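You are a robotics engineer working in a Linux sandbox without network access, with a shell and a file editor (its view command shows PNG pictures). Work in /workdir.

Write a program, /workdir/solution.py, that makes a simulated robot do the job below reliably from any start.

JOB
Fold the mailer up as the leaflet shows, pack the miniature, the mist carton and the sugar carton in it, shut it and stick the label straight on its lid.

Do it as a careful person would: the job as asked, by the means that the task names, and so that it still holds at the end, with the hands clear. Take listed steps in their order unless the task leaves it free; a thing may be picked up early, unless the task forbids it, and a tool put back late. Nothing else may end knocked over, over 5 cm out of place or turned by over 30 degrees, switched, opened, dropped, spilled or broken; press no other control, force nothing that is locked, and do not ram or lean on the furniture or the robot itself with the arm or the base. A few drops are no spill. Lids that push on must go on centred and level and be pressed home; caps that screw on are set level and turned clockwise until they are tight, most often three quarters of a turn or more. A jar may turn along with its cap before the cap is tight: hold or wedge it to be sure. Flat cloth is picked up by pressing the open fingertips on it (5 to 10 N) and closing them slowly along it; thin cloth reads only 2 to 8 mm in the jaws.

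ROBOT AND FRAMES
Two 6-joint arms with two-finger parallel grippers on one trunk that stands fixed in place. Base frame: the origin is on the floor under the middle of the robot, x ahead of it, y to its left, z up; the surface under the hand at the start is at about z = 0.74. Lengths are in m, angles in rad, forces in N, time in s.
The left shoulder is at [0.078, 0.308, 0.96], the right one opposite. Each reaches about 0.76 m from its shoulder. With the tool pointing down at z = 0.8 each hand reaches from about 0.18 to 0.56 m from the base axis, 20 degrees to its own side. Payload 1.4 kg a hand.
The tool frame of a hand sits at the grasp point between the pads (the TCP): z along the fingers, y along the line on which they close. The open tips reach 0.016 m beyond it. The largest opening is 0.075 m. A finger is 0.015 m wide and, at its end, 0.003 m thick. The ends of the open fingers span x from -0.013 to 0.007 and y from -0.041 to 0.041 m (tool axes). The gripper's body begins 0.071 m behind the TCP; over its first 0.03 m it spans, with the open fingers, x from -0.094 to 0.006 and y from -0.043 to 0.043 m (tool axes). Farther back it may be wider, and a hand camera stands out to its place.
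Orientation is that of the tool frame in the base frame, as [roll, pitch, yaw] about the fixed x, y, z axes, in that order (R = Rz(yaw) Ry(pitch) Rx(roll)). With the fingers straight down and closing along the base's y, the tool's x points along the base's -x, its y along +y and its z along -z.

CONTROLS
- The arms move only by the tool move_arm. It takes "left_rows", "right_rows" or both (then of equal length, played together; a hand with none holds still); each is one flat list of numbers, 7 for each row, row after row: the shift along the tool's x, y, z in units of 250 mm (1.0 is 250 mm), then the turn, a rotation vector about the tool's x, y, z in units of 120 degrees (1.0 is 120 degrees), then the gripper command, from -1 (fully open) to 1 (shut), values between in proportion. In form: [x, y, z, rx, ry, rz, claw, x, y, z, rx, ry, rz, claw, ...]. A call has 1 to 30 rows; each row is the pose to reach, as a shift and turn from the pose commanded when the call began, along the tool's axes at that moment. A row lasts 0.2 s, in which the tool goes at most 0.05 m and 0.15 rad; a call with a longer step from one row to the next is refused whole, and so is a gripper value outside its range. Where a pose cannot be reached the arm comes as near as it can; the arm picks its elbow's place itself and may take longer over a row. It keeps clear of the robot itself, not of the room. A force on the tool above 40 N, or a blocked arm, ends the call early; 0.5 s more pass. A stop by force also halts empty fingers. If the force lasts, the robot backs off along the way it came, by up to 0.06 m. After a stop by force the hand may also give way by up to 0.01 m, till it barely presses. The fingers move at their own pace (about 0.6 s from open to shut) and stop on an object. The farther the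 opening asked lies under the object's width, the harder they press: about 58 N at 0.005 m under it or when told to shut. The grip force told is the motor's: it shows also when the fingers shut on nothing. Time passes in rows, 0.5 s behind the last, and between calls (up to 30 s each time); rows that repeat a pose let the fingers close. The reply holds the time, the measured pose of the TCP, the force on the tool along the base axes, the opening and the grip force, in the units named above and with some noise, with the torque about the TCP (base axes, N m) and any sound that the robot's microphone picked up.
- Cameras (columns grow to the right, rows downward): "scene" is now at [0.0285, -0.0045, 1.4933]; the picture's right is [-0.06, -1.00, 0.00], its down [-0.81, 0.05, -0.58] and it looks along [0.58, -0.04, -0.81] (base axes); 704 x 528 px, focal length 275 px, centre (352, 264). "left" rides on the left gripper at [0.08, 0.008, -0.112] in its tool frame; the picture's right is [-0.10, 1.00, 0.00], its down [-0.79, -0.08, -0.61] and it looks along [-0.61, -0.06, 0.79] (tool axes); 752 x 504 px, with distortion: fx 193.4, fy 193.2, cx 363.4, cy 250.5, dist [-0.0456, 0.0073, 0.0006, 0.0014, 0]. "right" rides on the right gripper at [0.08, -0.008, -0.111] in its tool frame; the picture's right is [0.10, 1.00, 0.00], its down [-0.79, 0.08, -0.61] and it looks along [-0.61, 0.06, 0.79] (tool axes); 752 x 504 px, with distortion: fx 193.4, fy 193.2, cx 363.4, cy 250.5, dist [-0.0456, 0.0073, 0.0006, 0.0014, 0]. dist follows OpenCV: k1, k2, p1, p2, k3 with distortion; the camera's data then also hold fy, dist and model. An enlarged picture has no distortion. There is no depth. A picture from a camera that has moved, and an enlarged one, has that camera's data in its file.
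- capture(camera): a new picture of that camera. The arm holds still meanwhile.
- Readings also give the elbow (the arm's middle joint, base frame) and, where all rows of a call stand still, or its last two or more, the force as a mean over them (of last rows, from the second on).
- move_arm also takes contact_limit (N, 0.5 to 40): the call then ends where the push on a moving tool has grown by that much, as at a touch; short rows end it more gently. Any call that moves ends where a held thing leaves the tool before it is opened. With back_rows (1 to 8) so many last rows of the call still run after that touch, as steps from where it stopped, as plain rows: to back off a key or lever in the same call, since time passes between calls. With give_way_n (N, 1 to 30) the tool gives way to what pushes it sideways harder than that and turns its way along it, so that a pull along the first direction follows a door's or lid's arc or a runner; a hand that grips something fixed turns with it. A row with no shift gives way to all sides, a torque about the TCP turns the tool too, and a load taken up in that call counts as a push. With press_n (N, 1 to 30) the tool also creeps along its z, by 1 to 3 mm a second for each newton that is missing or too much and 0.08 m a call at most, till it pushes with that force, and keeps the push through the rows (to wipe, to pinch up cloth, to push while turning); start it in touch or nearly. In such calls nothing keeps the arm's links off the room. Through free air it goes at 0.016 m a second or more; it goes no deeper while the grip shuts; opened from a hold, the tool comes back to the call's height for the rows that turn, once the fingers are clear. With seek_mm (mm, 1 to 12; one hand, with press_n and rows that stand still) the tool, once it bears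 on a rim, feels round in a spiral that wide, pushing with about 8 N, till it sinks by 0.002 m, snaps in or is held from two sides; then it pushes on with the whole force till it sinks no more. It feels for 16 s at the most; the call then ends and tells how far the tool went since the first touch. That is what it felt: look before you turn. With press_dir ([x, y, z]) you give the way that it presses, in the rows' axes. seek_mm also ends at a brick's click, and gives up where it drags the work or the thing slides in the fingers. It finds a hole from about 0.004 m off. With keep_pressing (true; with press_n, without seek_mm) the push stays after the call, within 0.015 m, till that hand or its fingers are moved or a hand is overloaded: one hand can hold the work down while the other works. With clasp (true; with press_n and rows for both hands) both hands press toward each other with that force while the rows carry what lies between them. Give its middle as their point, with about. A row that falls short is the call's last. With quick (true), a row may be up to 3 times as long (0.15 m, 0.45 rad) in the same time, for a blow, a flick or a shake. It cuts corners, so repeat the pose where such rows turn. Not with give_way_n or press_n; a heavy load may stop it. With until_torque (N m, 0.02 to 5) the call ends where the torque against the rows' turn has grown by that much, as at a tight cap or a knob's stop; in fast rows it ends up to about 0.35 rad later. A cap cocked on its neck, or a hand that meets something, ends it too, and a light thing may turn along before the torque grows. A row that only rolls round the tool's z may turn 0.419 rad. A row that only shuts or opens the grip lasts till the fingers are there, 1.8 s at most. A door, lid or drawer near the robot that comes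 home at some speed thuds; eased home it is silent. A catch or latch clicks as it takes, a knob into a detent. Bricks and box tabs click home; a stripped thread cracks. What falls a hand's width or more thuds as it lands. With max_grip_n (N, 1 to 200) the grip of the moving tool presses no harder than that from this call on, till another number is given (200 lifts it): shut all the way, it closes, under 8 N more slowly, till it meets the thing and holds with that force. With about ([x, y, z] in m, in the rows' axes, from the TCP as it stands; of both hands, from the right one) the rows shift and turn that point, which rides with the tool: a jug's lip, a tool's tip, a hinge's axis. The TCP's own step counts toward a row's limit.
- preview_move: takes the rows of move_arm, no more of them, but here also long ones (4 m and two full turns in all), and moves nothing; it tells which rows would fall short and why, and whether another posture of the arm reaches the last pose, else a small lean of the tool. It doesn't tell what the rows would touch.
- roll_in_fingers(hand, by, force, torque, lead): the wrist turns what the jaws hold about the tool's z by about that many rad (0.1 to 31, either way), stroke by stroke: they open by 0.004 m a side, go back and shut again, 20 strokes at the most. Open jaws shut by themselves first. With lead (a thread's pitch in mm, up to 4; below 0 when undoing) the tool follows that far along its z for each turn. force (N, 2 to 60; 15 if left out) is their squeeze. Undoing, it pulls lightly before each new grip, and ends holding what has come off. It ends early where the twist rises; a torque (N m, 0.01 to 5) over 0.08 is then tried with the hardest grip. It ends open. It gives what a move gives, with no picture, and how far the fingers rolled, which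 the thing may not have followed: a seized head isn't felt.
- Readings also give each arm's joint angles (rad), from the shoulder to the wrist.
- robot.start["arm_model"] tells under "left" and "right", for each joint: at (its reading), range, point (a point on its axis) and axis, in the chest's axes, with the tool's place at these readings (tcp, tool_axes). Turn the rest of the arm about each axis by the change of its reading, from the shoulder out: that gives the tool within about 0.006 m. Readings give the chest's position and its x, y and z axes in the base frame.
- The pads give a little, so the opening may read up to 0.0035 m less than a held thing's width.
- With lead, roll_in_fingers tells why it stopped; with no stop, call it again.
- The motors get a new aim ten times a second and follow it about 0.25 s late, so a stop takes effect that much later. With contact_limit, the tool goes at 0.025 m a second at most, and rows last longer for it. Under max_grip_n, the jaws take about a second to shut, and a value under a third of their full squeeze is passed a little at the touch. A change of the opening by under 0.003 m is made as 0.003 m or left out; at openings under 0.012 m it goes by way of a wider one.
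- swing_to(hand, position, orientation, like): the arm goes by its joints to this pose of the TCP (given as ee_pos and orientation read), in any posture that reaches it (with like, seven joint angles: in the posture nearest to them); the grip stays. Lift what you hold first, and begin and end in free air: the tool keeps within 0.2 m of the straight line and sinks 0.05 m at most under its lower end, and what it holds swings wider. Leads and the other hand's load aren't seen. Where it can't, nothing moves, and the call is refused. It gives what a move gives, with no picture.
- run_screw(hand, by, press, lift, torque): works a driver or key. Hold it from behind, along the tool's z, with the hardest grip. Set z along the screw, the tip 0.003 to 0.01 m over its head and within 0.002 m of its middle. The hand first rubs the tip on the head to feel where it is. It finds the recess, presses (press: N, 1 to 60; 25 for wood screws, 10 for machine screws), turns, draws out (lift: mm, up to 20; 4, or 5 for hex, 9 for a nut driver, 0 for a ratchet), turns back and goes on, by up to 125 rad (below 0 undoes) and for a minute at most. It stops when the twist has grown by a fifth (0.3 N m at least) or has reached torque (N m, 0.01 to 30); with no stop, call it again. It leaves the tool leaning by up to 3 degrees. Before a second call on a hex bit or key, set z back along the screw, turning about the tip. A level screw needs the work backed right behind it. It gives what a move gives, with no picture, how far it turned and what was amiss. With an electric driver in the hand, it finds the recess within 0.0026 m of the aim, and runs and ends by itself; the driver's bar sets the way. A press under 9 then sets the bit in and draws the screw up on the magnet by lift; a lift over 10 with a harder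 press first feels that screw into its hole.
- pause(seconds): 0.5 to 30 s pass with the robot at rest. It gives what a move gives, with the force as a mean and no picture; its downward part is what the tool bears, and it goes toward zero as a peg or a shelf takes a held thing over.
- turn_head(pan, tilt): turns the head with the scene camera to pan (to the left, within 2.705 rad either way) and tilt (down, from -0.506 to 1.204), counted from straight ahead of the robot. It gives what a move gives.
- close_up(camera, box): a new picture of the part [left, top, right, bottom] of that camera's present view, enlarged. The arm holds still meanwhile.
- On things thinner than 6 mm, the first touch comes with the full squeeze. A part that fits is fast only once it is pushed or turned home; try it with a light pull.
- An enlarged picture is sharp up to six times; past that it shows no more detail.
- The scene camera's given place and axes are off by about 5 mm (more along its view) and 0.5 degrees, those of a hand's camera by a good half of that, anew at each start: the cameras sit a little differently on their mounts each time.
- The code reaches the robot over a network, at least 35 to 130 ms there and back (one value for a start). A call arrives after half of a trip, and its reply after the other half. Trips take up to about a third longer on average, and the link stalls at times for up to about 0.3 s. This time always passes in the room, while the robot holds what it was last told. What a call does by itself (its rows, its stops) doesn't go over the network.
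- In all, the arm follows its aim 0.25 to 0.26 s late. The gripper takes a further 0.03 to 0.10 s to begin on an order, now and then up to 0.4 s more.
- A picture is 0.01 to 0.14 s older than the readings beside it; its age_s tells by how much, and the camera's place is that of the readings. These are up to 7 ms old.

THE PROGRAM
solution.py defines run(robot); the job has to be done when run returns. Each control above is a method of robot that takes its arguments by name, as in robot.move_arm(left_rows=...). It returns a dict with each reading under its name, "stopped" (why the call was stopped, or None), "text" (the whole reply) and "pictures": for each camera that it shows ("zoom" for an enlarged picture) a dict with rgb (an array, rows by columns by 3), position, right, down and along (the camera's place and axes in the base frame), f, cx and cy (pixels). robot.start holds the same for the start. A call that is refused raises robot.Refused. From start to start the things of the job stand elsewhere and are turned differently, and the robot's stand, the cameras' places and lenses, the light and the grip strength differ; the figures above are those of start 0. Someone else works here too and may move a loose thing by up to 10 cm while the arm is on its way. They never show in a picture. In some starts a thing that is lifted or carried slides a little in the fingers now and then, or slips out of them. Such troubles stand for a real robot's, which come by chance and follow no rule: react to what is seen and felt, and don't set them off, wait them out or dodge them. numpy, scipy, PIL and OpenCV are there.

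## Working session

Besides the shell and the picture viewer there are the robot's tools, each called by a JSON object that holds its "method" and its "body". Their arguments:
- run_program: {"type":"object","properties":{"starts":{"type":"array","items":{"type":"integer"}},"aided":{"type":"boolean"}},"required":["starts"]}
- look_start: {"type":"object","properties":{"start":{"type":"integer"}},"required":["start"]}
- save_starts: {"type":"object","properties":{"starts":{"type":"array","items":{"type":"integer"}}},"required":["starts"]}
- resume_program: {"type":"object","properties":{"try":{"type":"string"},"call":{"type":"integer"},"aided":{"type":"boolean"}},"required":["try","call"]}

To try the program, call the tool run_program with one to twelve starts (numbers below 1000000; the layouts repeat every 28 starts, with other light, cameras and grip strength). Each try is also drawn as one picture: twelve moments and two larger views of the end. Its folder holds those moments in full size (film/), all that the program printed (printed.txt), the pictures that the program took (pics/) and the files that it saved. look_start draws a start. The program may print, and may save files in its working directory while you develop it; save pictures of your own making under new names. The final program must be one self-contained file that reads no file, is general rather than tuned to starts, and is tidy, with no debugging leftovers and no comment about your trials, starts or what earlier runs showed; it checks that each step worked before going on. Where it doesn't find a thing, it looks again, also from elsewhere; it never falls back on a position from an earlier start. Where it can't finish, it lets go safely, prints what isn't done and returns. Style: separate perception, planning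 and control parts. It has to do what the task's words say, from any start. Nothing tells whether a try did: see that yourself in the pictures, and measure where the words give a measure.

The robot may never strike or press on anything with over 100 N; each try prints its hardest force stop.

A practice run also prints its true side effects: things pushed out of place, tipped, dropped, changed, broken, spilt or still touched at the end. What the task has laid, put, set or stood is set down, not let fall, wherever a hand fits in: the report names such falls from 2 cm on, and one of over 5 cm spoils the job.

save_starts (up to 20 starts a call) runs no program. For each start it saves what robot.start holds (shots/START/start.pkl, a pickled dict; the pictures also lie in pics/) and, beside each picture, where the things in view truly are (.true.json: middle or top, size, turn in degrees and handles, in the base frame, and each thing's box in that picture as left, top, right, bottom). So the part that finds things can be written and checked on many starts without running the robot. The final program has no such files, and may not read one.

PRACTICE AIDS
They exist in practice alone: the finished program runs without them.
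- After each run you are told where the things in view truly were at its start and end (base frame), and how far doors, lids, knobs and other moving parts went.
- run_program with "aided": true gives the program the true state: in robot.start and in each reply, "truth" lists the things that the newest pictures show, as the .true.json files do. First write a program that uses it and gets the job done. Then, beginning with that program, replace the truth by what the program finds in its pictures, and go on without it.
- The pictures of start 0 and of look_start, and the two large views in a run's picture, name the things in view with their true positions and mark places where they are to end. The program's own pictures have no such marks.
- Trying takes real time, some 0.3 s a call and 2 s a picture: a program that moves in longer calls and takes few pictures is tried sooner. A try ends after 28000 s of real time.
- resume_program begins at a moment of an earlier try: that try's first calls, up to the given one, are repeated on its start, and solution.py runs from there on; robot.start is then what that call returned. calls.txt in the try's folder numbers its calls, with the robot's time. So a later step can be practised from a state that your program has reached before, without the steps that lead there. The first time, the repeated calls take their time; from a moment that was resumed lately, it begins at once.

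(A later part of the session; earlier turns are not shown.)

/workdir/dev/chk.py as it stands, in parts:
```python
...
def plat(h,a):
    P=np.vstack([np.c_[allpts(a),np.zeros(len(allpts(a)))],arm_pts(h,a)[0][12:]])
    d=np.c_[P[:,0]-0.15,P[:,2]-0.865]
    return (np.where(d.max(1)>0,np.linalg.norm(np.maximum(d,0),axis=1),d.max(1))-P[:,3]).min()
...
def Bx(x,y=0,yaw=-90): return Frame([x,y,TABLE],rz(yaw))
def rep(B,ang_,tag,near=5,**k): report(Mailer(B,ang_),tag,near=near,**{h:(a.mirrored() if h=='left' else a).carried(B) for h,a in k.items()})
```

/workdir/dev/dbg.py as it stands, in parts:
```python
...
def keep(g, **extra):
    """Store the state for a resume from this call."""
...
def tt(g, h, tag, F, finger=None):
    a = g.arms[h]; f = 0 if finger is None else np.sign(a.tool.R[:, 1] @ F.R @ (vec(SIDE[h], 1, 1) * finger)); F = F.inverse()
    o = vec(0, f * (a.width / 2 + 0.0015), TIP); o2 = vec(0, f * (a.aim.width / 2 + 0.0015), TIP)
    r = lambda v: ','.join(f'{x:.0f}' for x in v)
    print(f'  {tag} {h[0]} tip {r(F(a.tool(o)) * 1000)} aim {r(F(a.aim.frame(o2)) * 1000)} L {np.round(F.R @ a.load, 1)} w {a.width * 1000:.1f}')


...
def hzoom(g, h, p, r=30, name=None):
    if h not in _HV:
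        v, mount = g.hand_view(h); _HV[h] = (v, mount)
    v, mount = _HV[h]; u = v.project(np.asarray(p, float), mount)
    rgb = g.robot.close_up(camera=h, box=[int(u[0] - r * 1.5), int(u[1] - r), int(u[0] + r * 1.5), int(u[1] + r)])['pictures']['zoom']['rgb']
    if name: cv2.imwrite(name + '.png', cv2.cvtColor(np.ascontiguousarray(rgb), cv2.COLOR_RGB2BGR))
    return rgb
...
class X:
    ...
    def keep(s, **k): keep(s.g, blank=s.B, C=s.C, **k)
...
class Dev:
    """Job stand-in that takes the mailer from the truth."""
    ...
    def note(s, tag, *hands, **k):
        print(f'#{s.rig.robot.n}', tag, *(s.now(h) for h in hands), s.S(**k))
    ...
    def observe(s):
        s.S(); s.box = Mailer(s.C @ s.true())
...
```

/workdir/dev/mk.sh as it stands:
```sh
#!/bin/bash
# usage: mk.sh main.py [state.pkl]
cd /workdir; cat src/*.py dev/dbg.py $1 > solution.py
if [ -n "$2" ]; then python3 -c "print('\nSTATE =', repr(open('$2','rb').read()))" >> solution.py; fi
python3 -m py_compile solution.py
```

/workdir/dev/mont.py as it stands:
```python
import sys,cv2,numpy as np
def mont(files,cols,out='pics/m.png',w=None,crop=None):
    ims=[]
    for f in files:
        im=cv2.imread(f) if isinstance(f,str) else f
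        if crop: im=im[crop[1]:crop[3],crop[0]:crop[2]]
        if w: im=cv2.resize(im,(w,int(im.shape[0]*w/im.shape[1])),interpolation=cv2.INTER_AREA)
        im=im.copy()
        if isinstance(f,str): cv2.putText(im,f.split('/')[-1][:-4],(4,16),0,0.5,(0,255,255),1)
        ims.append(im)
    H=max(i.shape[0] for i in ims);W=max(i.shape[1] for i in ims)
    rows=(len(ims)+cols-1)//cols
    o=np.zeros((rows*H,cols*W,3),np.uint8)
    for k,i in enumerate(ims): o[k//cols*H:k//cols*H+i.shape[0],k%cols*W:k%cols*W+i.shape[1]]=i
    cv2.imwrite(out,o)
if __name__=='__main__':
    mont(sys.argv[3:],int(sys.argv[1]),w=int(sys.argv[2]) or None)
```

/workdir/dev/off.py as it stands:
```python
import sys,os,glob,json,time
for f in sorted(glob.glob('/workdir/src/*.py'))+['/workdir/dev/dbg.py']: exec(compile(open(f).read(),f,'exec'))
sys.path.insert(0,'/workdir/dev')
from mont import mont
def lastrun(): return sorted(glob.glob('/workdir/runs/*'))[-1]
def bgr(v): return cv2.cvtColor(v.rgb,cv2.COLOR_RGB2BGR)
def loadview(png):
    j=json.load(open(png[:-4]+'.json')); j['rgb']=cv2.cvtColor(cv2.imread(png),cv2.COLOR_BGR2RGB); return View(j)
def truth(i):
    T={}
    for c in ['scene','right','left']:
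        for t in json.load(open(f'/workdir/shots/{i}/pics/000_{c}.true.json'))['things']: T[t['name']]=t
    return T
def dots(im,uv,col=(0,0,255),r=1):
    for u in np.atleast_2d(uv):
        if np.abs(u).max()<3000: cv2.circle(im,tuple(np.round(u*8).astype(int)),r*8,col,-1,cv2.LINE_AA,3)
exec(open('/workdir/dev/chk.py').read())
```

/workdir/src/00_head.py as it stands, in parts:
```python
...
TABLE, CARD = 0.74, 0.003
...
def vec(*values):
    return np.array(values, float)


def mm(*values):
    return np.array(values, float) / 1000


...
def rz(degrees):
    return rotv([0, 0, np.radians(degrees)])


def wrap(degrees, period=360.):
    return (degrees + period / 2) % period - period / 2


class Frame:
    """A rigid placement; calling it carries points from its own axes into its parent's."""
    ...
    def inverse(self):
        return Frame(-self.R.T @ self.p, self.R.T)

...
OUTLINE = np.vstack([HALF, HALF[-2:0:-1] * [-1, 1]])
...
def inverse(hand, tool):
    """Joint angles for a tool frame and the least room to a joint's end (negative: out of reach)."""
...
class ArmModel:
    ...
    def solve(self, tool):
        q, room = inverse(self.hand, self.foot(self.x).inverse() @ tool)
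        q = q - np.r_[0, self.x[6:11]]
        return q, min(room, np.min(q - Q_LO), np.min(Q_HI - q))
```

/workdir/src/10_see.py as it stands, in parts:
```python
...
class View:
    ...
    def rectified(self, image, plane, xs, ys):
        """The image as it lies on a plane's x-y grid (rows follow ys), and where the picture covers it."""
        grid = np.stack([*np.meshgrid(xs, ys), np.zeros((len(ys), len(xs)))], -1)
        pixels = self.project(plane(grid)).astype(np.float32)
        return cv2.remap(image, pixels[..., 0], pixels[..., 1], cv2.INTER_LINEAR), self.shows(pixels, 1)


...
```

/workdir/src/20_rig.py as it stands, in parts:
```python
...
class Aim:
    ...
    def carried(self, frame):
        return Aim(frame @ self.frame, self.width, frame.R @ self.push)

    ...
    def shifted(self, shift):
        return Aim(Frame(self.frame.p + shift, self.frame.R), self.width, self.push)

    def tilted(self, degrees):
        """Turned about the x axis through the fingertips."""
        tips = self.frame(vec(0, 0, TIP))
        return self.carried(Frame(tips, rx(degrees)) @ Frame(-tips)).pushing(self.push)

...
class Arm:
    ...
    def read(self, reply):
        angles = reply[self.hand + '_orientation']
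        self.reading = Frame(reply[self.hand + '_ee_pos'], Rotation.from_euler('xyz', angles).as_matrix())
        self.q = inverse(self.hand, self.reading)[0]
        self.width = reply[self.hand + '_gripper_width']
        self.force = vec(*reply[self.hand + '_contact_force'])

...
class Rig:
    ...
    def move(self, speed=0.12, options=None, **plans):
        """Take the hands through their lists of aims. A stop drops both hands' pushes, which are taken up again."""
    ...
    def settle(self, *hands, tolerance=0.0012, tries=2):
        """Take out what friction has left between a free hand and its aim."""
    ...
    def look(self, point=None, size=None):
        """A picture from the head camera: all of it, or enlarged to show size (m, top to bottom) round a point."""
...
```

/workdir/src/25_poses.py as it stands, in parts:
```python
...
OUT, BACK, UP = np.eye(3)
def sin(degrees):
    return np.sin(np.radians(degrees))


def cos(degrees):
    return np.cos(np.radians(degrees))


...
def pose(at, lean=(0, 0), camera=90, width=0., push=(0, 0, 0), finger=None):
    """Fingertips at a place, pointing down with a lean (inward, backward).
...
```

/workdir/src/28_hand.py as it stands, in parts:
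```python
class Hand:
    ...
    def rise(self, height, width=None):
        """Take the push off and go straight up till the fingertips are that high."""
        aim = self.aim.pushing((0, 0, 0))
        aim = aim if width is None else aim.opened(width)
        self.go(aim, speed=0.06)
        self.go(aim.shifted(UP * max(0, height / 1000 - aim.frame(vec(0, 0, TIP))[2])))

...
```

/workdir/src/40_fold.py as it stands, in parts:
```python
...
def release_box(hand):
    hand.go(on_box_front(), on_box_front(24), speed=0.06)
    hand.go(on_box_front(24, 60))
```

```bash
cd /workdir && cat > dev/g1.py <<'E'

def at_label(y, z, tilt, width, skew=22, push=(0,0,0), x=0):
    """lower fingertip at (y, z)"""
    p = vec(x, y, z) + (width / 2) * vec(0, cos(tilt), sin(tilt))
    return pose(p, (skew, 0), 180, width, push).tilted(tilt)

def run(robot):
    j = Dev(robot); L, R = j.L, j.R; g = j.rig
    g.look(); T = g.robot.truth
    F = j.C @ Frame(T['label']['centre'], rz(T['label']['yaw'])); print(F.p, F.yaw)
    def go(*a, speed=0.1, **k): g.move(speed, k, right=[x.carried(F) for x in a])
    def see(tag, at=None, size=0.16):
        g.look(F.p if at is None else at, size); t = g.robot.truth.get('label')
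        tt(g, 'right', tag, F)
        if t: print('    ', g.robot.n, np.round((F.inverse() @ j.C)(t['centre']) * 1000), {k: v for k, v in t.items() if k not in ('name', 'centre')})
    go(at_label(-40, 60, 40, 30), speed=0.2); go(at_label(-40, 20, 40, 30), at_label(-37, -8.4, 40, 30)); R.settle(); see('front'); j.keep()
    go(at_label(-26, -8.4, 40, 30), speed=0.03); see('touch')
    go(at_label(-24.5, 0, 40, 20), at_label(-20.3, 7, 40, 8), speed=0.03); see('up')
    go(at_label(-20.3, 7, 40, 0), at_label(-20.3, 7, 40, 0), speed=0.03); see('shut'); j.keep()
    hzoom(g, 'right', (0, 0, 0.02), 60, 'z1')
    go(at_label(-20.3, 20, 40, 0), speed=0.03); see('peel')
    go(at_label(-20.3, 40, 40, 0), speed=0.03); see('peel')
    go(at_label(-25, 70, 40, 0), speed=0.05); see('off', F(mm(0,0,40))); j.keep()
    hzoom(g, 'right', (0, 0, 0.03), 70, 'z2')
E
cat > /tmp/b.py <<'E'
exec(open('/workdir/dev/off.py').read()); exec(open('/workdir/dev/g1.py').read())
Fs=[Frame(truth(i)['label']['centre'],rz(truth(i)['label']['yaw'])) for i in range(20)]
def room(a): return min(inverse('right',a.frame)[1],plat('right',a)*10)
for sk in (0,10,22,30):
    s=f'skew{sk}:'
    for lean in (25,30,35,40,50,60,70):
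        r=[min(room(at_label(y,z,lean,30,sk).carried(F)) for y,z in ((-37,-8),(-25,60))) for F in Fs]
        b=[room(at_label(-22,72,lean,0,sk).carried(Bx(*p))) for p in ((0.40,0,-70),(0.42,-0.08))]
        s+=f' {lean}:{sum(x<0.08 for x in r):2d},{r[5]:.2f}/{b[0]:5.2f},{b[1]:5.2f}'
    print(s)
E
python3 /tmp/b.py; dev/mk.sh dev/g1.py runs/057_start5/state732.pkl
```

```text
skew0: 25: 0,0.57/ 0.16,-0.06 30: 0,0.47/ 0.16,-0.07 35: 1,0.38/ 0.16,-0.07 40: 1,0.30/ 0.17,-0.06 50: 3,0.14/ 0.20,-0.03 60: 9,0.02/ 0.24, 0.03 70:11,-0.52/ 0.09, 0.14
skew10: 25: 0,0.62/ 0.24, 0.04 30: 0,0.53/ 0.25, 0.04 35: 1,0.45/ 0.25, 0.04 40: 1,0.36/ 0.26, 0.05 50: 2,0.21/ 0.28, 0.09 60: 6,0.11/ 0.32, 0.15 70:11,-0.27/-0.01,-0.07
skew22: 25: 1,0.72/ 0.33, 0.13 30: 1,0.64/ 0.33, 0.14 35: 1,0.56/ 0.34, 0.15 40: 1,0.49/ 0.34, 0.16 50: 1,0.36/ 0.36, 0.20 60: 6,0.25/ 0.35, 0.19 70: 9,0.07/-0.03,-0.22
skew30: 25: 3,0.81/ 0.38, 0.18 30: 3,0.73/ 0.38, 0.19 35: 1,0.66/ 0.39, 0.20 40: 1,0.60/ 0.39, 0.21 50: 3,0.48/ 0.40, 0.25 60: 5,0.38/ 0.35, 0.12 70: 9,0.25/-0.00,-0.25
```

{"method": "resume_program", "body": {"try": "057_start5", "call": 732, "aided": true}}

```text
start 5: the program ran to its end; ended at 665 s after 32 calls; force stops 0; side effects: gs label is still touched; picture: runs/058_start5/film.png
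truly, at the start (base frame, m): mailer middle [0.425, -0.045, 0.741], turned -96.0 degrees; miniature middle [0.374, 0.265, 0.75], turned -5.0 degrees; mailer inside top [0.429, -0.046, 0.743], turned -96.0 degrees; mist carton middle [0.59, 0.196, 0.748], turned -11.0 degrees; sugar carton middle [0.428, 0.373, 0.748], turned 153.0 degrees; label middle [0.407, -0.37, 0.815], turned -101.0 degrees; label feeder middle [0.456, -0.38, 0.777], turned -101.0 degrees; mailer right inner wall middle [0.405, -0.244, 0.741], turned to -0.0 degrees (shut 90.0, open 0.0); mailer right wall top middle [0.409, -0.208, 0.741], turned to -0.0 degrees (shut 90.0, open 0.0); mailer right front ear middle [0.336, -0.147, 0.741], turned to -0.0 degrees (shut 90.0, open 0.0); mailer right outer wall middle [0.412, -0.172, 0.741], turned to -0.0 degrees (shut 90.0, open 0.0); mailer right back ear middle [0.492, -0.163, 0.741], turned to 0.0 degrees (shut 90.0, open 0.0)
truly, at the end (base frame, m): mailer middle [0.382, 0.007, 0.741], turned -89.0 degrees; miniature middle [0.374, 0.265, 0.75], turned -5.0 degrees; mist carton middle [0.59, 0.196, 0.748], turned -11.0 degrees; sugar carton middle [0.428, 0.373, 0.748], turned 153.0 degrees; label middle [0.397, -0.368, 0.87], turned -101.0 degrees; label feeder middle [0.456, -0.38, 0.777], turned -101.0 degrees; mailer right wall top middle [0.384, -0.083, 0.809], turned to 80.5 degrees (shut 90.0, open 0.0); mailer right inner wall middle [0.384, -0.079, 0.777], turned to 98.8 degrees (shut 90.0, open 0.0); mailer lid middle [0.383, 0.007, 0.806], turned to 91.5 degrees (shut 90.0, open 0.0); mailer front wall middle [0.335, 0.006, 0.775], turned to 89.2 degrees (shut 90.0, open 0.0)
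truly, parts that move: mailer right inner wall turns from 90 (shut) to 0 (open) degrees: -0 at the start, -0 to 98.8 on the way, 98.8 at the end; mailer right wall top turns from 90 (shut) to 0 (open) degrees: -0 at the start, -0 to 80.5 on the way, 80.5 at the end; mailer right front ear turns from 90 (shut) to 0 (open) degrees: -0 at the start, -0 to 89.4 on the way, 89.4 at the end; mailer right outer wall turns from 90 (shut) to 0 (open) degrees: -0 at the start, -0 to 89.7 on the way, 89.7 at the end; mailer right back ear turns from 90 (shut) to 0 (open) degrees: 0 at the start, 0 to 0 on the way, 0 at the end; mailer left wall top turns from 90 (shut) to 0 (open) degrees: 81.8 at the start, 81.8 to 81.8 on the way, 81.8 at the end; mailer left outer wall turns from 90 (shut) to 0 (open) degrees: 89.7 at the start, 89.7 to 89.7 on the way, 89.7 at the end; mailer left inner wall turns from 90 (shut) to 0 (open) degrees: 97.5 at the start, 97.5 to 97.5 on the way, 97.5 at the end
[ 0.4103 -0.3756  0.815 ] -100.63629956906945
  front r tip 1,-24,3 aim 0,-26,1 L [ 1.5 -1.9  0.9] w 29.6
     743 [-0.  0.  0.] {'size': [0.048, 0.066, 0.0], 'yaw': -101.0, 'tilt': 0, 'foot_top_z': [0.815, 0.816]}
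kept 743
  touch r tip -1,-15,-1 aim 0,-15,1 L [-0.9  0.5 -1.7] w 29.6
     746 [-0.  0.  0.] {'size': [0.048, 0.066, 0.0], 'yaw': -101.0, 'tilt': 0, 'foot_top_z': [0.815, 0.816]}
  up r tip 1,-15,11 aim 0,-17,10 L [ 1.5 -1.8  1.3] w 8.1
     749 [0. 4. 9.] {'size': [0.048, 0.066, 0.0], 'yaw': -101.0, 'tilt': 0, 'foot_top_z': [0.815, 0.834]}
  shut r tip 1,-20,7 aim 0,-20,7 L [ 1.5 -1.8  2.3] w 0.3
     752 [1. 1. 8.] {'size': [0.048, 0.066, 0.0], 'yaw': -101.0, 'tilt': 15, 'foot_top_z': [0.814, 0.832]}
kept 752
  peel r tip 1,-17,22 aim 0,-20,20 L [ 1.2 -2.1  1.5] w 0.3
     757 [ 1.  3. 16.] {'size': [0.048, 0.066, 0.0], 'yaw': -100.0, 'tilt': 26, 'foot_top_z': [0.815, 0.847]}
  peel r tip -0,-19,41 aim 0,-20,40 L [ 1.1 -2.2  1.3] w 0.3
     760 [ 1. -4. 26.] {'size': [0.048, 0.066, 0.0], 'yaw': -100.0, 'tilt': 50, 'foot_top_z': [0.815, 0.866]}
  off r tip 1,-24,71 aim 0,-25,70 L [ 1.7 -3.   2.8] w 0.3
     763 [ -0. -10.  55.] {'size': [0.048, 0.066, 0.0], 'yaw': -101.0, 'tilt': 52, 'foot_top_z': [0.844, 0.896]}
kept 763
```

```bash
cd /workdir && ls runs/058*/pics | grep png | tr '\n' ' '; d=runs/058_start5; python3 dev/mont.py 3 480 $(ls $d/pics/*zoom.png | tail -9)
```

```text
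800_zoom.png 801_scene.png 802_scene.png 811_zoom.png 814_zoom.png 817_zoom.png 820_zoom.png 821_right.png 822_zoom.png 825_zoom.png 828_zoom.png 831_zoom.png 832_zoom.png 
```

View /workdir/pics/m.png

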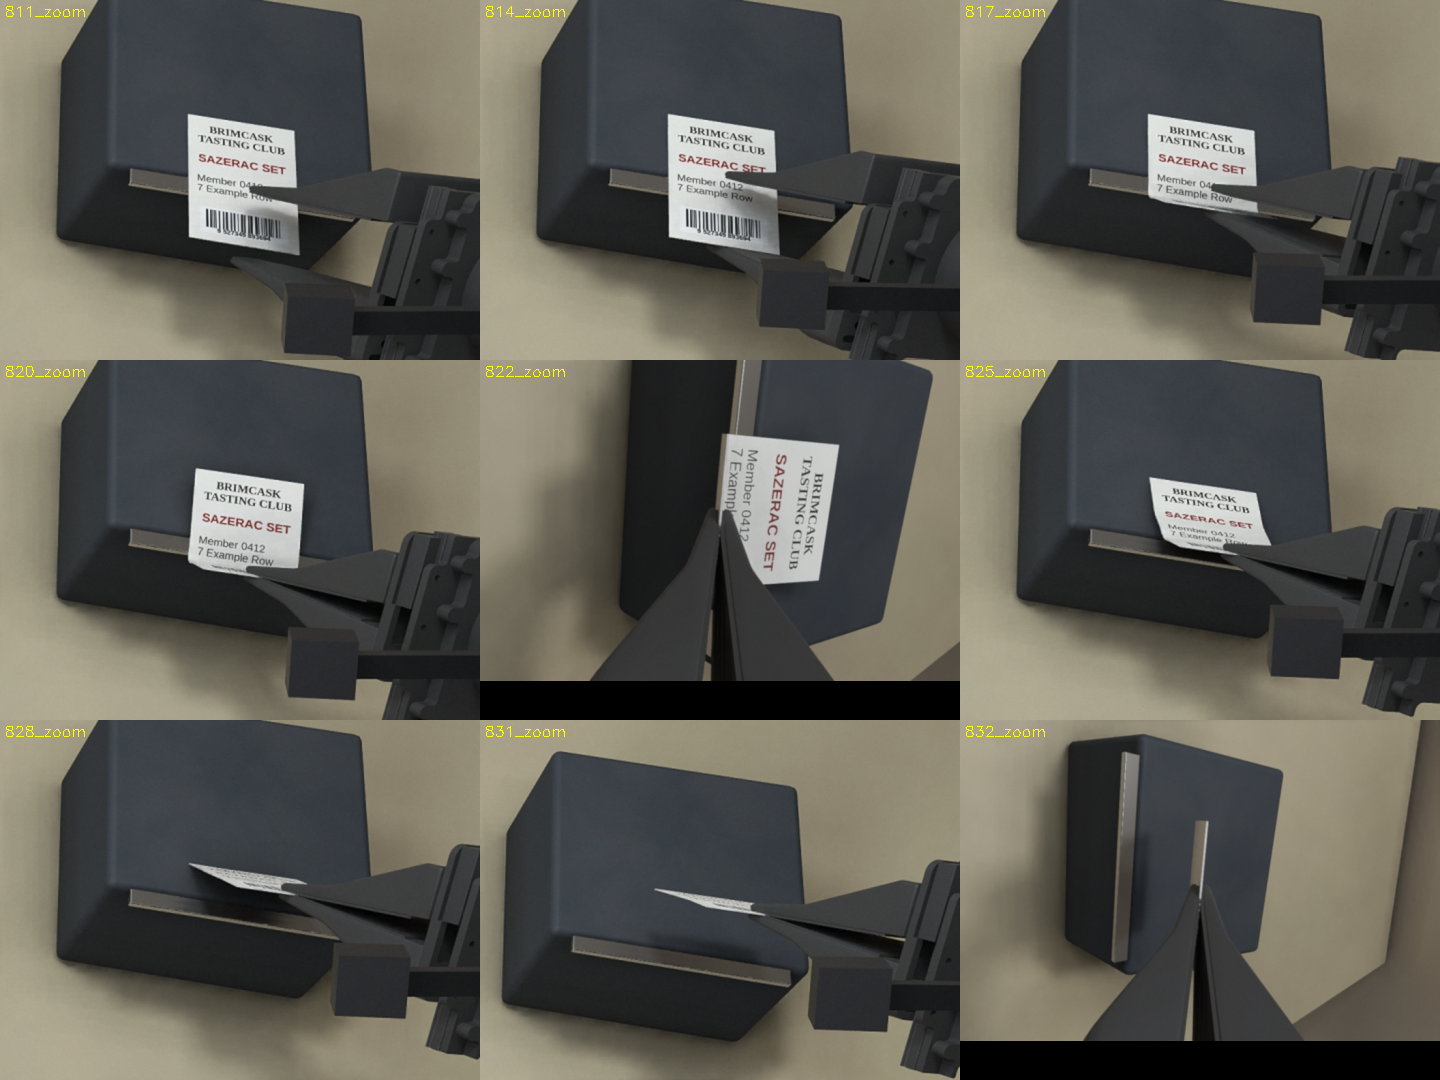

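```bash
cd /workdir && cat > dev/g2.py <<'E'

def at_label(y, z, tilt, width, skew=22, push=(0,0,0), x=0):
    """lower fingertip at (y, z)"""
    p = vec(x, y, z) + (width / 2) * vec(0, cos(tilt), sin(tilt))
    return pose(p, (skew, 0), 180, width, push).tilted(tilt)
def lay(a, tilt=62, w=0, back=0): return at_label(36 - 54.5 * cos(a) - back, 69.5 + 54.5 * sin(a), tilt, w)
def dab(x, y, up=0, f=0): return pose((x, y, 70 + up), (35, -5), 0, 0, -f * UP)
def run(robot):
    j = Dev(robot); L, R = j.L, j.R; g = j.rig; j.observe(); F = j.box.frame
    def see(tag, h='right', size=0.16):
        g.look(F(mm(0,0,70)), size); t = g.robot.truth.get('label')
        tt(g, h, tag, F)
        if t: print('    ', g.robot.n, np.round((F.inverse() @ j.C)(t['centre']) * 1000), t['yaw'], t['tilt'], t['foot_top_z'])
    R.go(lay(28).shifted(mm(60,0,50)), lay(28).shifted(mm(0,0,15)), speed=0.15); R.settle(); see('above'); j.keep()
    R.go(lay(28), speed=0.03); see('touch')
    R.go(lay(20), lay(12), lay(7), speed=0.03); see('laid')
    L.go(dab(80, 22, 80), dab(0, 22, 20), speed=0.2); L.go(dab(0, 22), dab(0, 22, 0, 4), speed=0.04); see('dab', 'left'); j.keep()
    R.go(lay(7, w=10), speed=0.03); see('open')
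    R.go(lay(6, w=10, back=10), speed=0.03); see('back')
    R.go(lay(6, w=10, back=25), speed=0.03); see('back')
    R.go(lay(6, w=10, back=25).shifted(mm(80,0,60))); L.rise(110); L.go(dab(130,0,80)); see('free'); j.keep()
E
cat > /tmp/b.py <<'E'
exec(open('/workdir/dev/off.py').read()); exec(open('/workdir/dev/g2.py').read())
B=Bx(0.385,0.003,-89); A=dict(front=90,back=90,lid=90,flap=90,wingL=90,wingR=90,outerL=90,outerR=90,topL=90,topR=90,innerL=90,innerR=90)
for a in (lay(28).shifted(mm(60,0,50)),lay(28),lay(7),lay(6,w=10,back=25)): rep(B,A,'',right=a,left=dab(0,22,0,4))
E
python3 /tmp/b.py; dev/mk.sh dev/g2.py runs/058_start5/state763.pkl
```

```text
 | r room 0.21 tbl 128 | l room 0.98 tbl 79 | gap 40 cmd 34
 | r room 0.12(J6) tbl 78 | l room 0.98 tbl 79 | gap 28 cmd 22
 | r room 0.12(J6) tbl 60 PLAT 37 front:4 lid:5 flap:5 topR:5 innerR:5 | l room 0.98 tbl 79 | gap 35 cmd 28
 | r room 0.08(J6) tbl 63 PLAT 25 | l room 0.98 tbl 79 | gap 55 cmd 48
```

```bash
cd /workdir && sed -i 's/(35, -5), 0, 0/(35, -15), 0, 0/' dev/g2.py && python3 /tmp/b.py; dev/mk.sh dev/g2.py runs/058_start5/state763.pkl
```

```text
 | r room 0.21 tbl 128 | l room 0.71 tbl 78 | gap 50 cmd 47
 | r room 0.12(J6) tbl 78 | l room 0.71 tbl 78 | gap 33 cmd 32
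 | r room 0.12(J6) tbl 60 PLAT 37 front:4 lid:5 flap:5 topR:5 innerR:5 | l room 0.71 tbl 78 | gap 36 cmd 35
 | r room 0.08(J6) tbl 63 PLAT 25 | l room 0.71 tbl 78 | gap 57 cmd 56
```

{"method": "resume_program", "body": {"try": "058_start5", "call": 763, "aided": true}}

```text
start 5: the program ran to its end; ended at 690 s after 38 calls; force stops 0; side effects: none; picture: runs/059_start5/film.png
truly, at the start (base frame, m): mailer middle [0.425, -0.045, 0.741], turned -96.0 degrees; miniature middle [0.374, 0.265, 0.75], turned -5.0 degrees; mailer inside top [0.429, -0.046, 0.743], turned -96.0 degrees; mist carton middle [0.59, 0.196, 0.748], turned -11.0 degrees; sugar carton middle [0.428, 0.373, 0.748], turned 153.0 degrees; label middle [0.407, -0.37, 0.815], turned -101.0 degrees; label feeder middle [0.456, -0.38, 0.777], turned -101.0 degrees; mailer right inner wall middle [0.405, -0.244, 0.741], turned to -0.0 degrees (shut 90.0, open 0.0); mailer right wall top middle [0.409, -0.208, 0.741], turned to -0.0 degrees (shut 90.0, open 0.0); mailer right front ear middle [0.336, -0.147, 0.741], turned to -0.0 degrees (shut 90.0, open 0.0); mailer right outer wall middle [0.412, -0.172, 0.741], turned to -0.0 degrees (shut 90.0, open 0.0); mailer right back ear middle [0.492, -0.163, 0.741], turned to 0.0 degrees (shut 90.0, open 0.0)
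truly, at the end (base frame, m): mailer middle [0.381, 0.007, 0.741], turned -89.0 degrees; miniature middle [0.374, 0.265, 0.75], turned -5.0 degrees; mist carton middle [0.59, 0.196, 0.748], turned -11.0 degrees; sugar carton middle [0.428, 0.373, 0.748], turned 153.0 degrees; label middle [0.38, 0.004, 0.808], turned -89.0 degrees; mailer right wall top middle [0.382, -0.084, 0.809], turned to 80.5 degrees (shut 90.0, open 0.0); mailer left wall top middle [0.38, 0.097, 0.809], turned to 81.8 degrees (shut 90.0, open 0.0); mailer right front ear middle [0.355, -0.084, 0.774], turned to 89.4 degrees (shut 90.0, open 0.0); mailer right lid wing middle [0.384, -0.07, 0.783], turned to 102.3 degrees (shut 90.0, open 0.0); mailer right inner wall middle [0.382, -0.08, 0.777], turned to 98.8 degrees (shut 90.0, open 0.0); mailer right outer wall middle [0.382, -0.087, 0.775], turned to 89.7 degrees (shut 90.0, open 0.0); mailer lid middle [0.381, 0.007, 0.806], turned to 91.5 degrees (shut 90.0, open 0.0); mailer left lid wing middle [0.383, 0.084, 0.783], turned to 100.3 degrees (shut 90.0, open 0.0); mailer left outer wall middle [0.38, 0.1, 0.775], turned to 89.7 degrees (shut 90.0, open 0.0); mailer left inner wall middle [0.38, 0.093, 0.777], turned to 97.5 degrees (shut 90.0, open 0.0); mailer left front ear middle [0.353, 0.097, 0.774], turned to 89.4 degrees (shut 90.0, open 0.0)
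truly, parts that move: mailer right inner wall turns from 90 (shut) to 0 (open) degrees: -0 at the start, -0 to 98.8 on the way, 98.8 at the end; mailer right wall top turns from 90 (shut) to 0 (open) degrees: -0 at the start, -0 to 80.5 on the way, 80.5 at the end; mailer right front ear turns from 90 (shut) to 0 (open) degrees: -0 at the start, -0 to 89.4 on the way, 89.4 at the end; mailer right outer wall turns from 90 (shut) to 0 (open) degrees: -0 at the start, -0 to 89.7 on the way, 89.7 at the end; mailer right back ear turns from 90 (shut) to 0 (open) degrees: 0 at the start, 0 to 0 on the way, 0 at the end; mailer lid turns from 90 (shut) to 0 (open) degrees: 91.5 at the start, 91.5 to 91.5 on the way, 91.5 at the end; mailer front wall turns from 90 (shut) to 0 (open) degrees: 89.2 at the start, 89.2 to 89.3 on the way, 89.2 at the end; mailer tuck flap turns from 90 (shut) to 0 (open) degrees: 88.1 at the start, 88.1 to 88.1 on the way, 88.1 at the end
  above r tip 2,-14,108 aim -0,-12,110 L [ 0.8 -0.2 -0.1] w 0.3
     772 [  0.   4. 100.] -88.0 31 [0.823, 0.857]
kept 772
  touch r tip 4,-15,88 aim -0,-12,95 L [-2.   2.8 -1.4] w 0.3
     775 [ 3.  4. 83.] -89.0 22 [0.809, 0.836]
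  laid r tip 4,-22,71 aim -0,-18,76 L [-0.6  0.8 -0. ] w 0.3
     778 [ 3. -0. 73.] -89.0 5 [0.807, 0.819]
  dab l tip -1,17,72 aim -0,22,70 L [ 1.7  0.5 -7. ] w 0.0
     783 [ 3. -0. 73.] -89.0 2 [0.808, 0.819]
kept 783
  open r tip 1,-18,79 aim -0,-16,81 L [-2.   2.6 -1.8] w 10.4
     786 [ 3.  2. 76.] -89.0 2 [0.807, 0.825]
  back r tip 2,-27,80 aim -0,-26,80 L [ 3.5 -3.7  2.3] w 10.4
     789 [ 3. -0. 74.] -89.0 2 [0.807, 0.82]
  back r tip 2,-42,78 aim -0,-41,80 L [ 3.5 -3.8  2.2] w 10.4
     792 [ 3. -2. 68.] -89.0 2 [0.806, 0.81]
  free r tip 80,-43,138 aim 80,-41,140 L [ 1.  -1.5 -1.1] w 10.4
     801 [ 3. -2. 68.] -89.0 3 [0.806, 0.81]
kept 801
```

```bash
cd /workdir && d=runs/059_start5; python3 dev/mont.py 4 400 $(ls $d/pics/*zoom.png | tail -8)
```

```text
(no output)
```

View /workdir/pics/m.png

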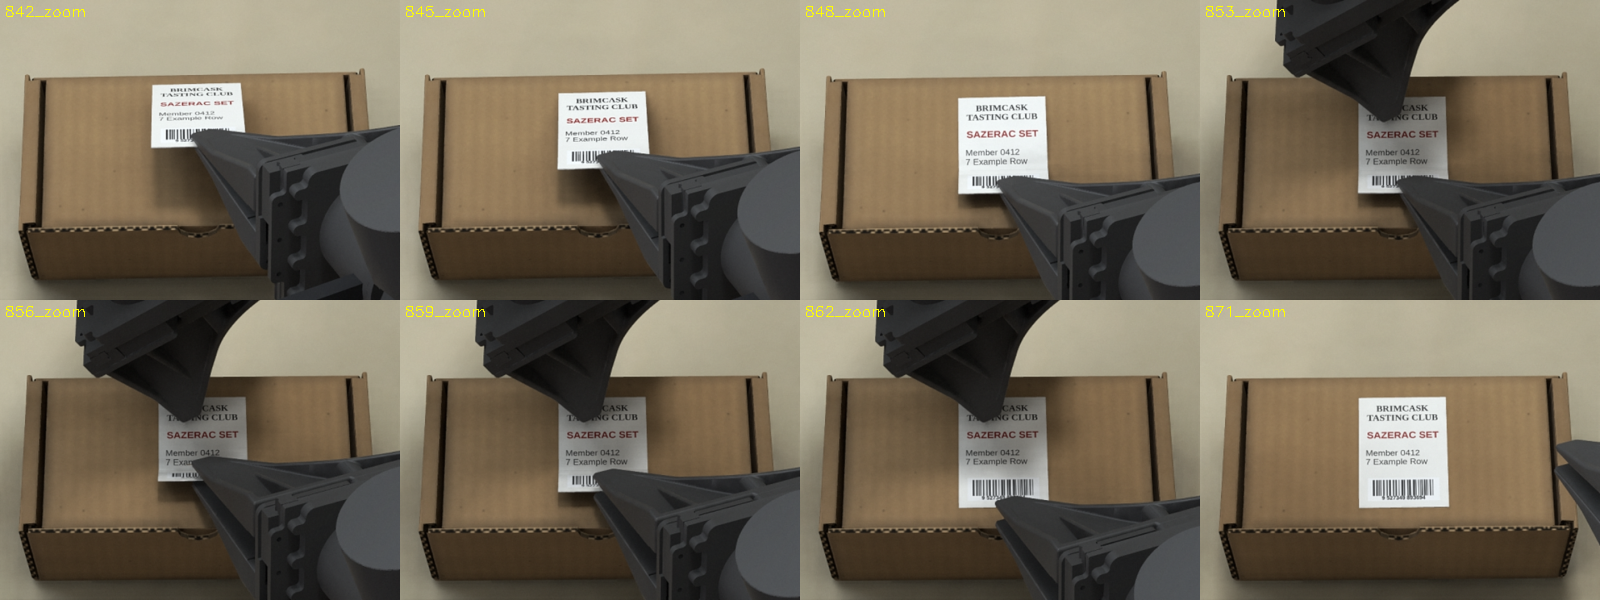

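```bash
cd /workdir
ls runs/059_start5 runs/059_start5/film; python3 -c "
import cv2; im=cv2.imread('runs/059_start5/film.png'); print(im.shape); h=im.shape[0]; cv2.imwrite('pics/m.png', im[int(h*0.55):])"
```

```text
runs/059_start5:
calls.txt
film
film.png
pics
printed.txt
solution.py
state772.pkl
state783.pkl
state801.pkl

runs/059_start5/film:
00_648s.png
01_648s.png
02_648s.png
03_665s.png
04_665s.png
05_665s.png
06_665s.png
07_665s.png
08_665s.png
09_690s.png
10_690s.png
11_690s.png
(1000, 1280, 3)
```

View /workdir/pics/m.png

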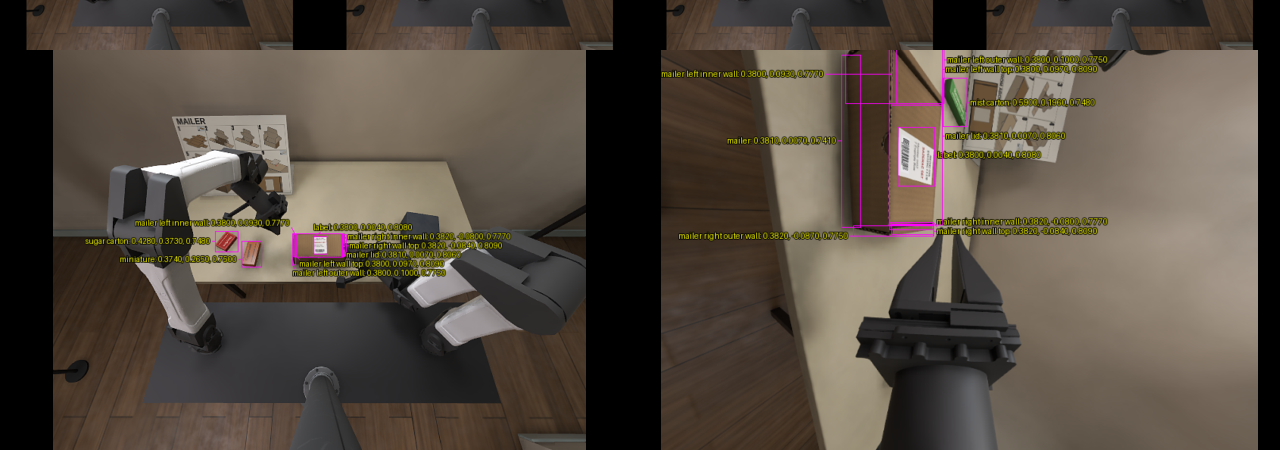

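```bash
cd /workdir && cat > /tmp/c.py <<'E'
exec(open('/workdir/dev/off.py').read())
ims=[]
for i in range(20):
    v=loadview(f'shots/{i}/pics/000_scene.png'); c=0.0036
    ys=np.arange(0.72,-0.68,-c); xs=np.arange(0.92,0.06,-c)
    im,seen=v.rectified(bgr(v),Frame([0,0,TABLE]),xs,ys); im=np.ascontiguousarray(im.transpose(1,0,2))
    P=lambda p:(int((0.72-p[1])/c),int((0.92-p[0])/c))
    B=Bx(0.40,0); cv2.polylines(im,[np.array([P(p) for p in B(np.c_[OUTLINE,0*OUTLINE[:,0]])])],True,(255,255,0),1)
    for x in (0.2,0.4,0.6,0.8):
        for y in (-0.6,-0.4,-0.2,0,0.2,0.4,0.6): cv2.circle(im,P((x,y)),1,(255,0,255),-1)
    cv2.putText(im,str(i),(360,20),0,0.6,(0,255,255),2); ims.append(im)
mont(ims,4)
E
python3 /tmp/c.py
```

```text
(no output)
```

View /workdir/pics/m.png

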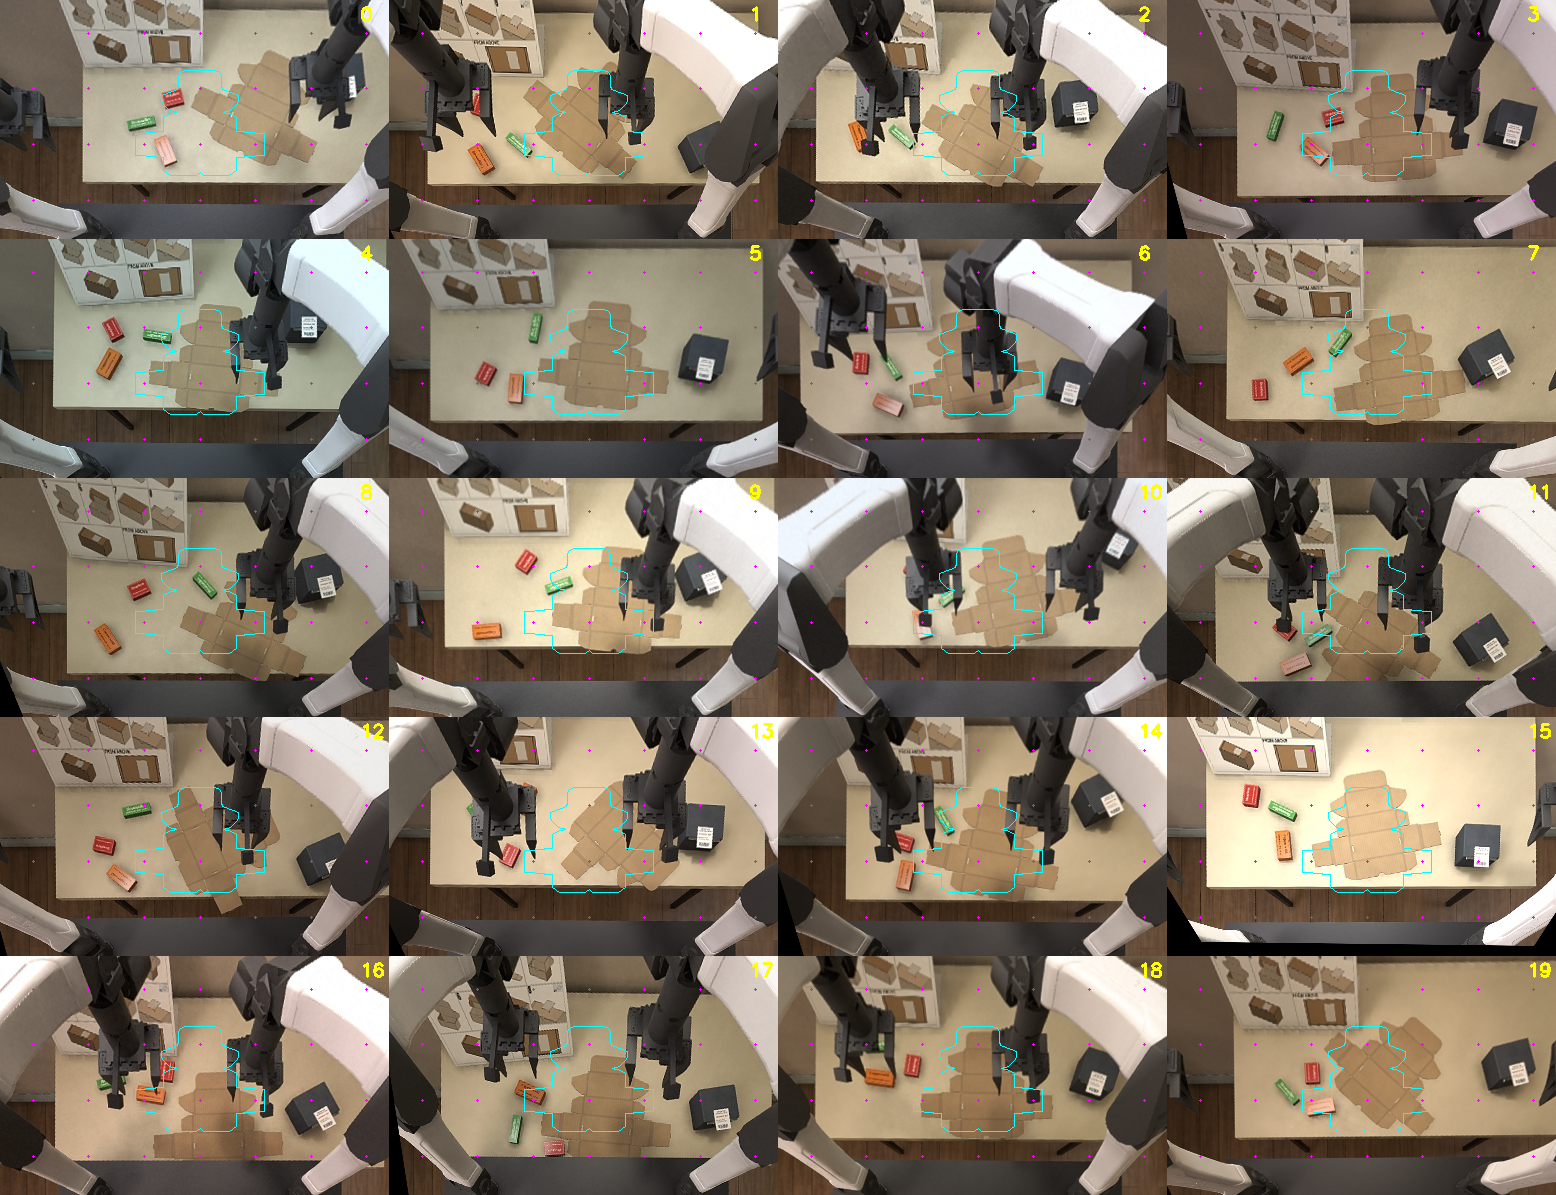

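```bash
cd /workdir && sed -n '/^def run/,/^STATE/p' runs/052_start5/solution.py | cut -c1-260 | head -20; grep -n "kept\|#59" runs/052_start5/printed.txt | cut -c1-220 | head -12; sed -n '/^def run/,/^STATE/p' runs/054_start5/solution.py | cut -c1-260 | head -20
```

```text
def run(robot):
    j = Dev(robot); L, R = j.L, j.R
    j.observe()
    R.go(astride_side(18, 110), pose((150, -60, 130), (42, 0), 0, 30))
    carry(L, Frame([0.40, 0.0, TABLE], rz(-90))); j.observe()
    L.go(L.aim.pushing((0,0,0)), L.aim.pushing((0,0,0)).opened(20), speed=0.06); L.rise(110); L.go(pose((190, -30, 150), (50, 0), 0, 70))
    j.observe(); grip_box(R); j.note('held', R); j.observe(); j.keep()
    fold_wing(L, -26); j.keep()
    release_box(R); R.go(pose((190, -30, 150), (50, 0), 0, 70))
    L.go(pose((150, -70, 130), (42, 0), 0, 30)); j.observe(); grip_box(L); j.note('held', L); j.observe()
    lid = j.rig.robot.truth['lid']['now']
    fold_wing(R, lid); j.keep()
    lid = j.rig.robot.truth['lid']['now']
    fold_flap(R, lid); j.keep()

STATE = b'\x80\x04\x95\xa0\r\x00\x00\x00\x00\x00\x00}\x94(\x8c\x04arms\x94}\x94(\x8c\x04left\x94}\x94(\x8c\x01x\x94\x8c\x16numpy._core.multiarray\x94\x8c\x0c_reconstruct\x94\x93\x94\x8c\x05numpy\x94\x8c\x07ndarray\x94\x93\x94K\x00\x85\x94C\x01b\x94\x87\x94R\x9
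2:kept 570
9:#593 free L(146,53,141 e -1,-1,-5 L 2,-0,1 w70) bw=91 fw=90 l=-18 llw=101 lwt=82 rbe=89 rfe=89 riw=99 row=90 rwt=80 |box 1,1,2 -0 t0
10:kept 594
19:kept 637
24:kept 650
def run(robot):
    j = Dev(robot); L, R = j.L, j.R; j.hide = ('riw','rwt','row','liw','lwt','low','lfe','rfe','lbe','rbe'); note = j.note
    release_box(L); j.observe()
    x = 86
    L.go(on_side_top(x, 50), on_side_top(x, 6)); L.settle()
    L.go(on_side_top(x), on_side_top(x, down=3), speed=0.04); note('touch', L)
    L.go(on_side_top(x, down=13), speed=0.04); note('hold', L)
    R.go(astride_fold(55, -20, 10).opened(72).shifted(mm(30, 0, 40)), astride_fold(55, -20, 10).opened(72)); note('over', R); j.keep()
    R.go(*(astride_fold(a, l) for l, a in ((-20,55),(-10,66),(0,80))), speed=0.06)
    R.follow([astride_fold(a, l) for l, a in ((12,95),(24,107),(35,114),(43,118),(49,120),(55,118),(62,114))], 4)
    j.keep()
    for l in (64, 72):
        R.go(on_lid(l, force=4), speed=0.04); note(l, R)
    L.go(on_side_top(x), on_side_top(x + 30, 30), speed=0.06); note('off', L)
    for l in (80, 90):
        R.go(on_lid(l, force=6), speed=0.04); note(l, R)
    for f in (12, 20):
        R.go(on_lid(90, force=f), speed=0.04); note(f, R)
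    j.keep()
    R.go(on_lid(90), speed=0.04); R.rise(130); note('free', R, L)
```

```bash
cd /workdir && cat > dev/g3.py <<'E'

SIZES = {'miniature': (98, 48, 20), 'mist carton': (98, 30, 17), 'sugar carton': (70, 50, 16)}
def run(robot):
    j = Dev(robot); L, R = j.L, j.R; g = j.rig; arm = L.arm
    release_box(R); R.go(pose((220, -30, 150), (40, 0), 0, 70)); j.observe()
    def where(n):
        g.look(); t = g.robot.truth.get(n)
        if t: print('   ', n, np.round((j.box.frame.inverse() @ j.C)(t['centre']) * 1000), wrap(t['yaw'] + 90), t['tilt'], 'w', arm.width, g.reply['left_gripper_force'])
        return t
    base = 3
    for n, (l, w, h) in SIZES.items():
        t = where(n); F = j.C @ Frame([*t['centre'][:2], TABLE], rz(t['yaw']))
        def G(F, z, width, lean): return pose((0, 0, z), (lean, 0), 0, width).carried(F)
        best = next((F @ Frame(R=rz(f)), lean) for lean in (0, 10, 20, 30) for f in (0, 180) if min(arm.model.solve(G(F @ Frame(R=rz(f)), z, 0, lean).frame)[1] for z in (5, 60)) > 0.06)
        F, lean = best; print(n, lean); z = h - 10; o = min(75, w + 24)
        g.move(0.2, left=[G(F, 110 if lean == 0 else 60, o, lean), G(F, 35, o, lean)]); g.settle('left')
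        g.move(0.06, left=[G(F, z, o, lean)]); tt(g, 'left', 'down', F)
        g.move(0.06, dict(max_grip_n=6), left=[G(F, z, w + 4, lean)]); g.move(0.06, dict(max_grip_n=6), left=[G(F, z, w - 20, lean)] * 3); where(n)
        held = arm.width * 1000
        g.move(0.1, left=[G(F, 50, w - 20, lean)]); where(n)
        P = lambda up, width: pose((0, 2, z + base + up), (lean, 0), 0, width)
        L.go(P(85 - base, w - 20).shifted(mm(150, 0, 0)), P(85 - base, w - 20), speed=0.15); L.settle(); where(n); j.keep()
        L.go(P(6, w - 20), speed=0.05); j.note('in', L); where(n); g.look(j.box.frame(mm(0, 0, 40)), 0.2)
        L.go(P(6, w + 4), P(6, w + 4), speed=0.05); j.note('open', L); where(n)
        L.go(P(110 - base, w + 4), speed=0.08); where(n)
        base += h
    L.go(pose((190, -30, 150), (50, 0), 0, 70), max_grip_n=200); g.look(j.box.frame(mm(0, 0, 40)), 0.2); j.keep()
E
dev/mk.sh dev/g3.py runs/052_start5/state570.pkl
```

```text
(no output)
```

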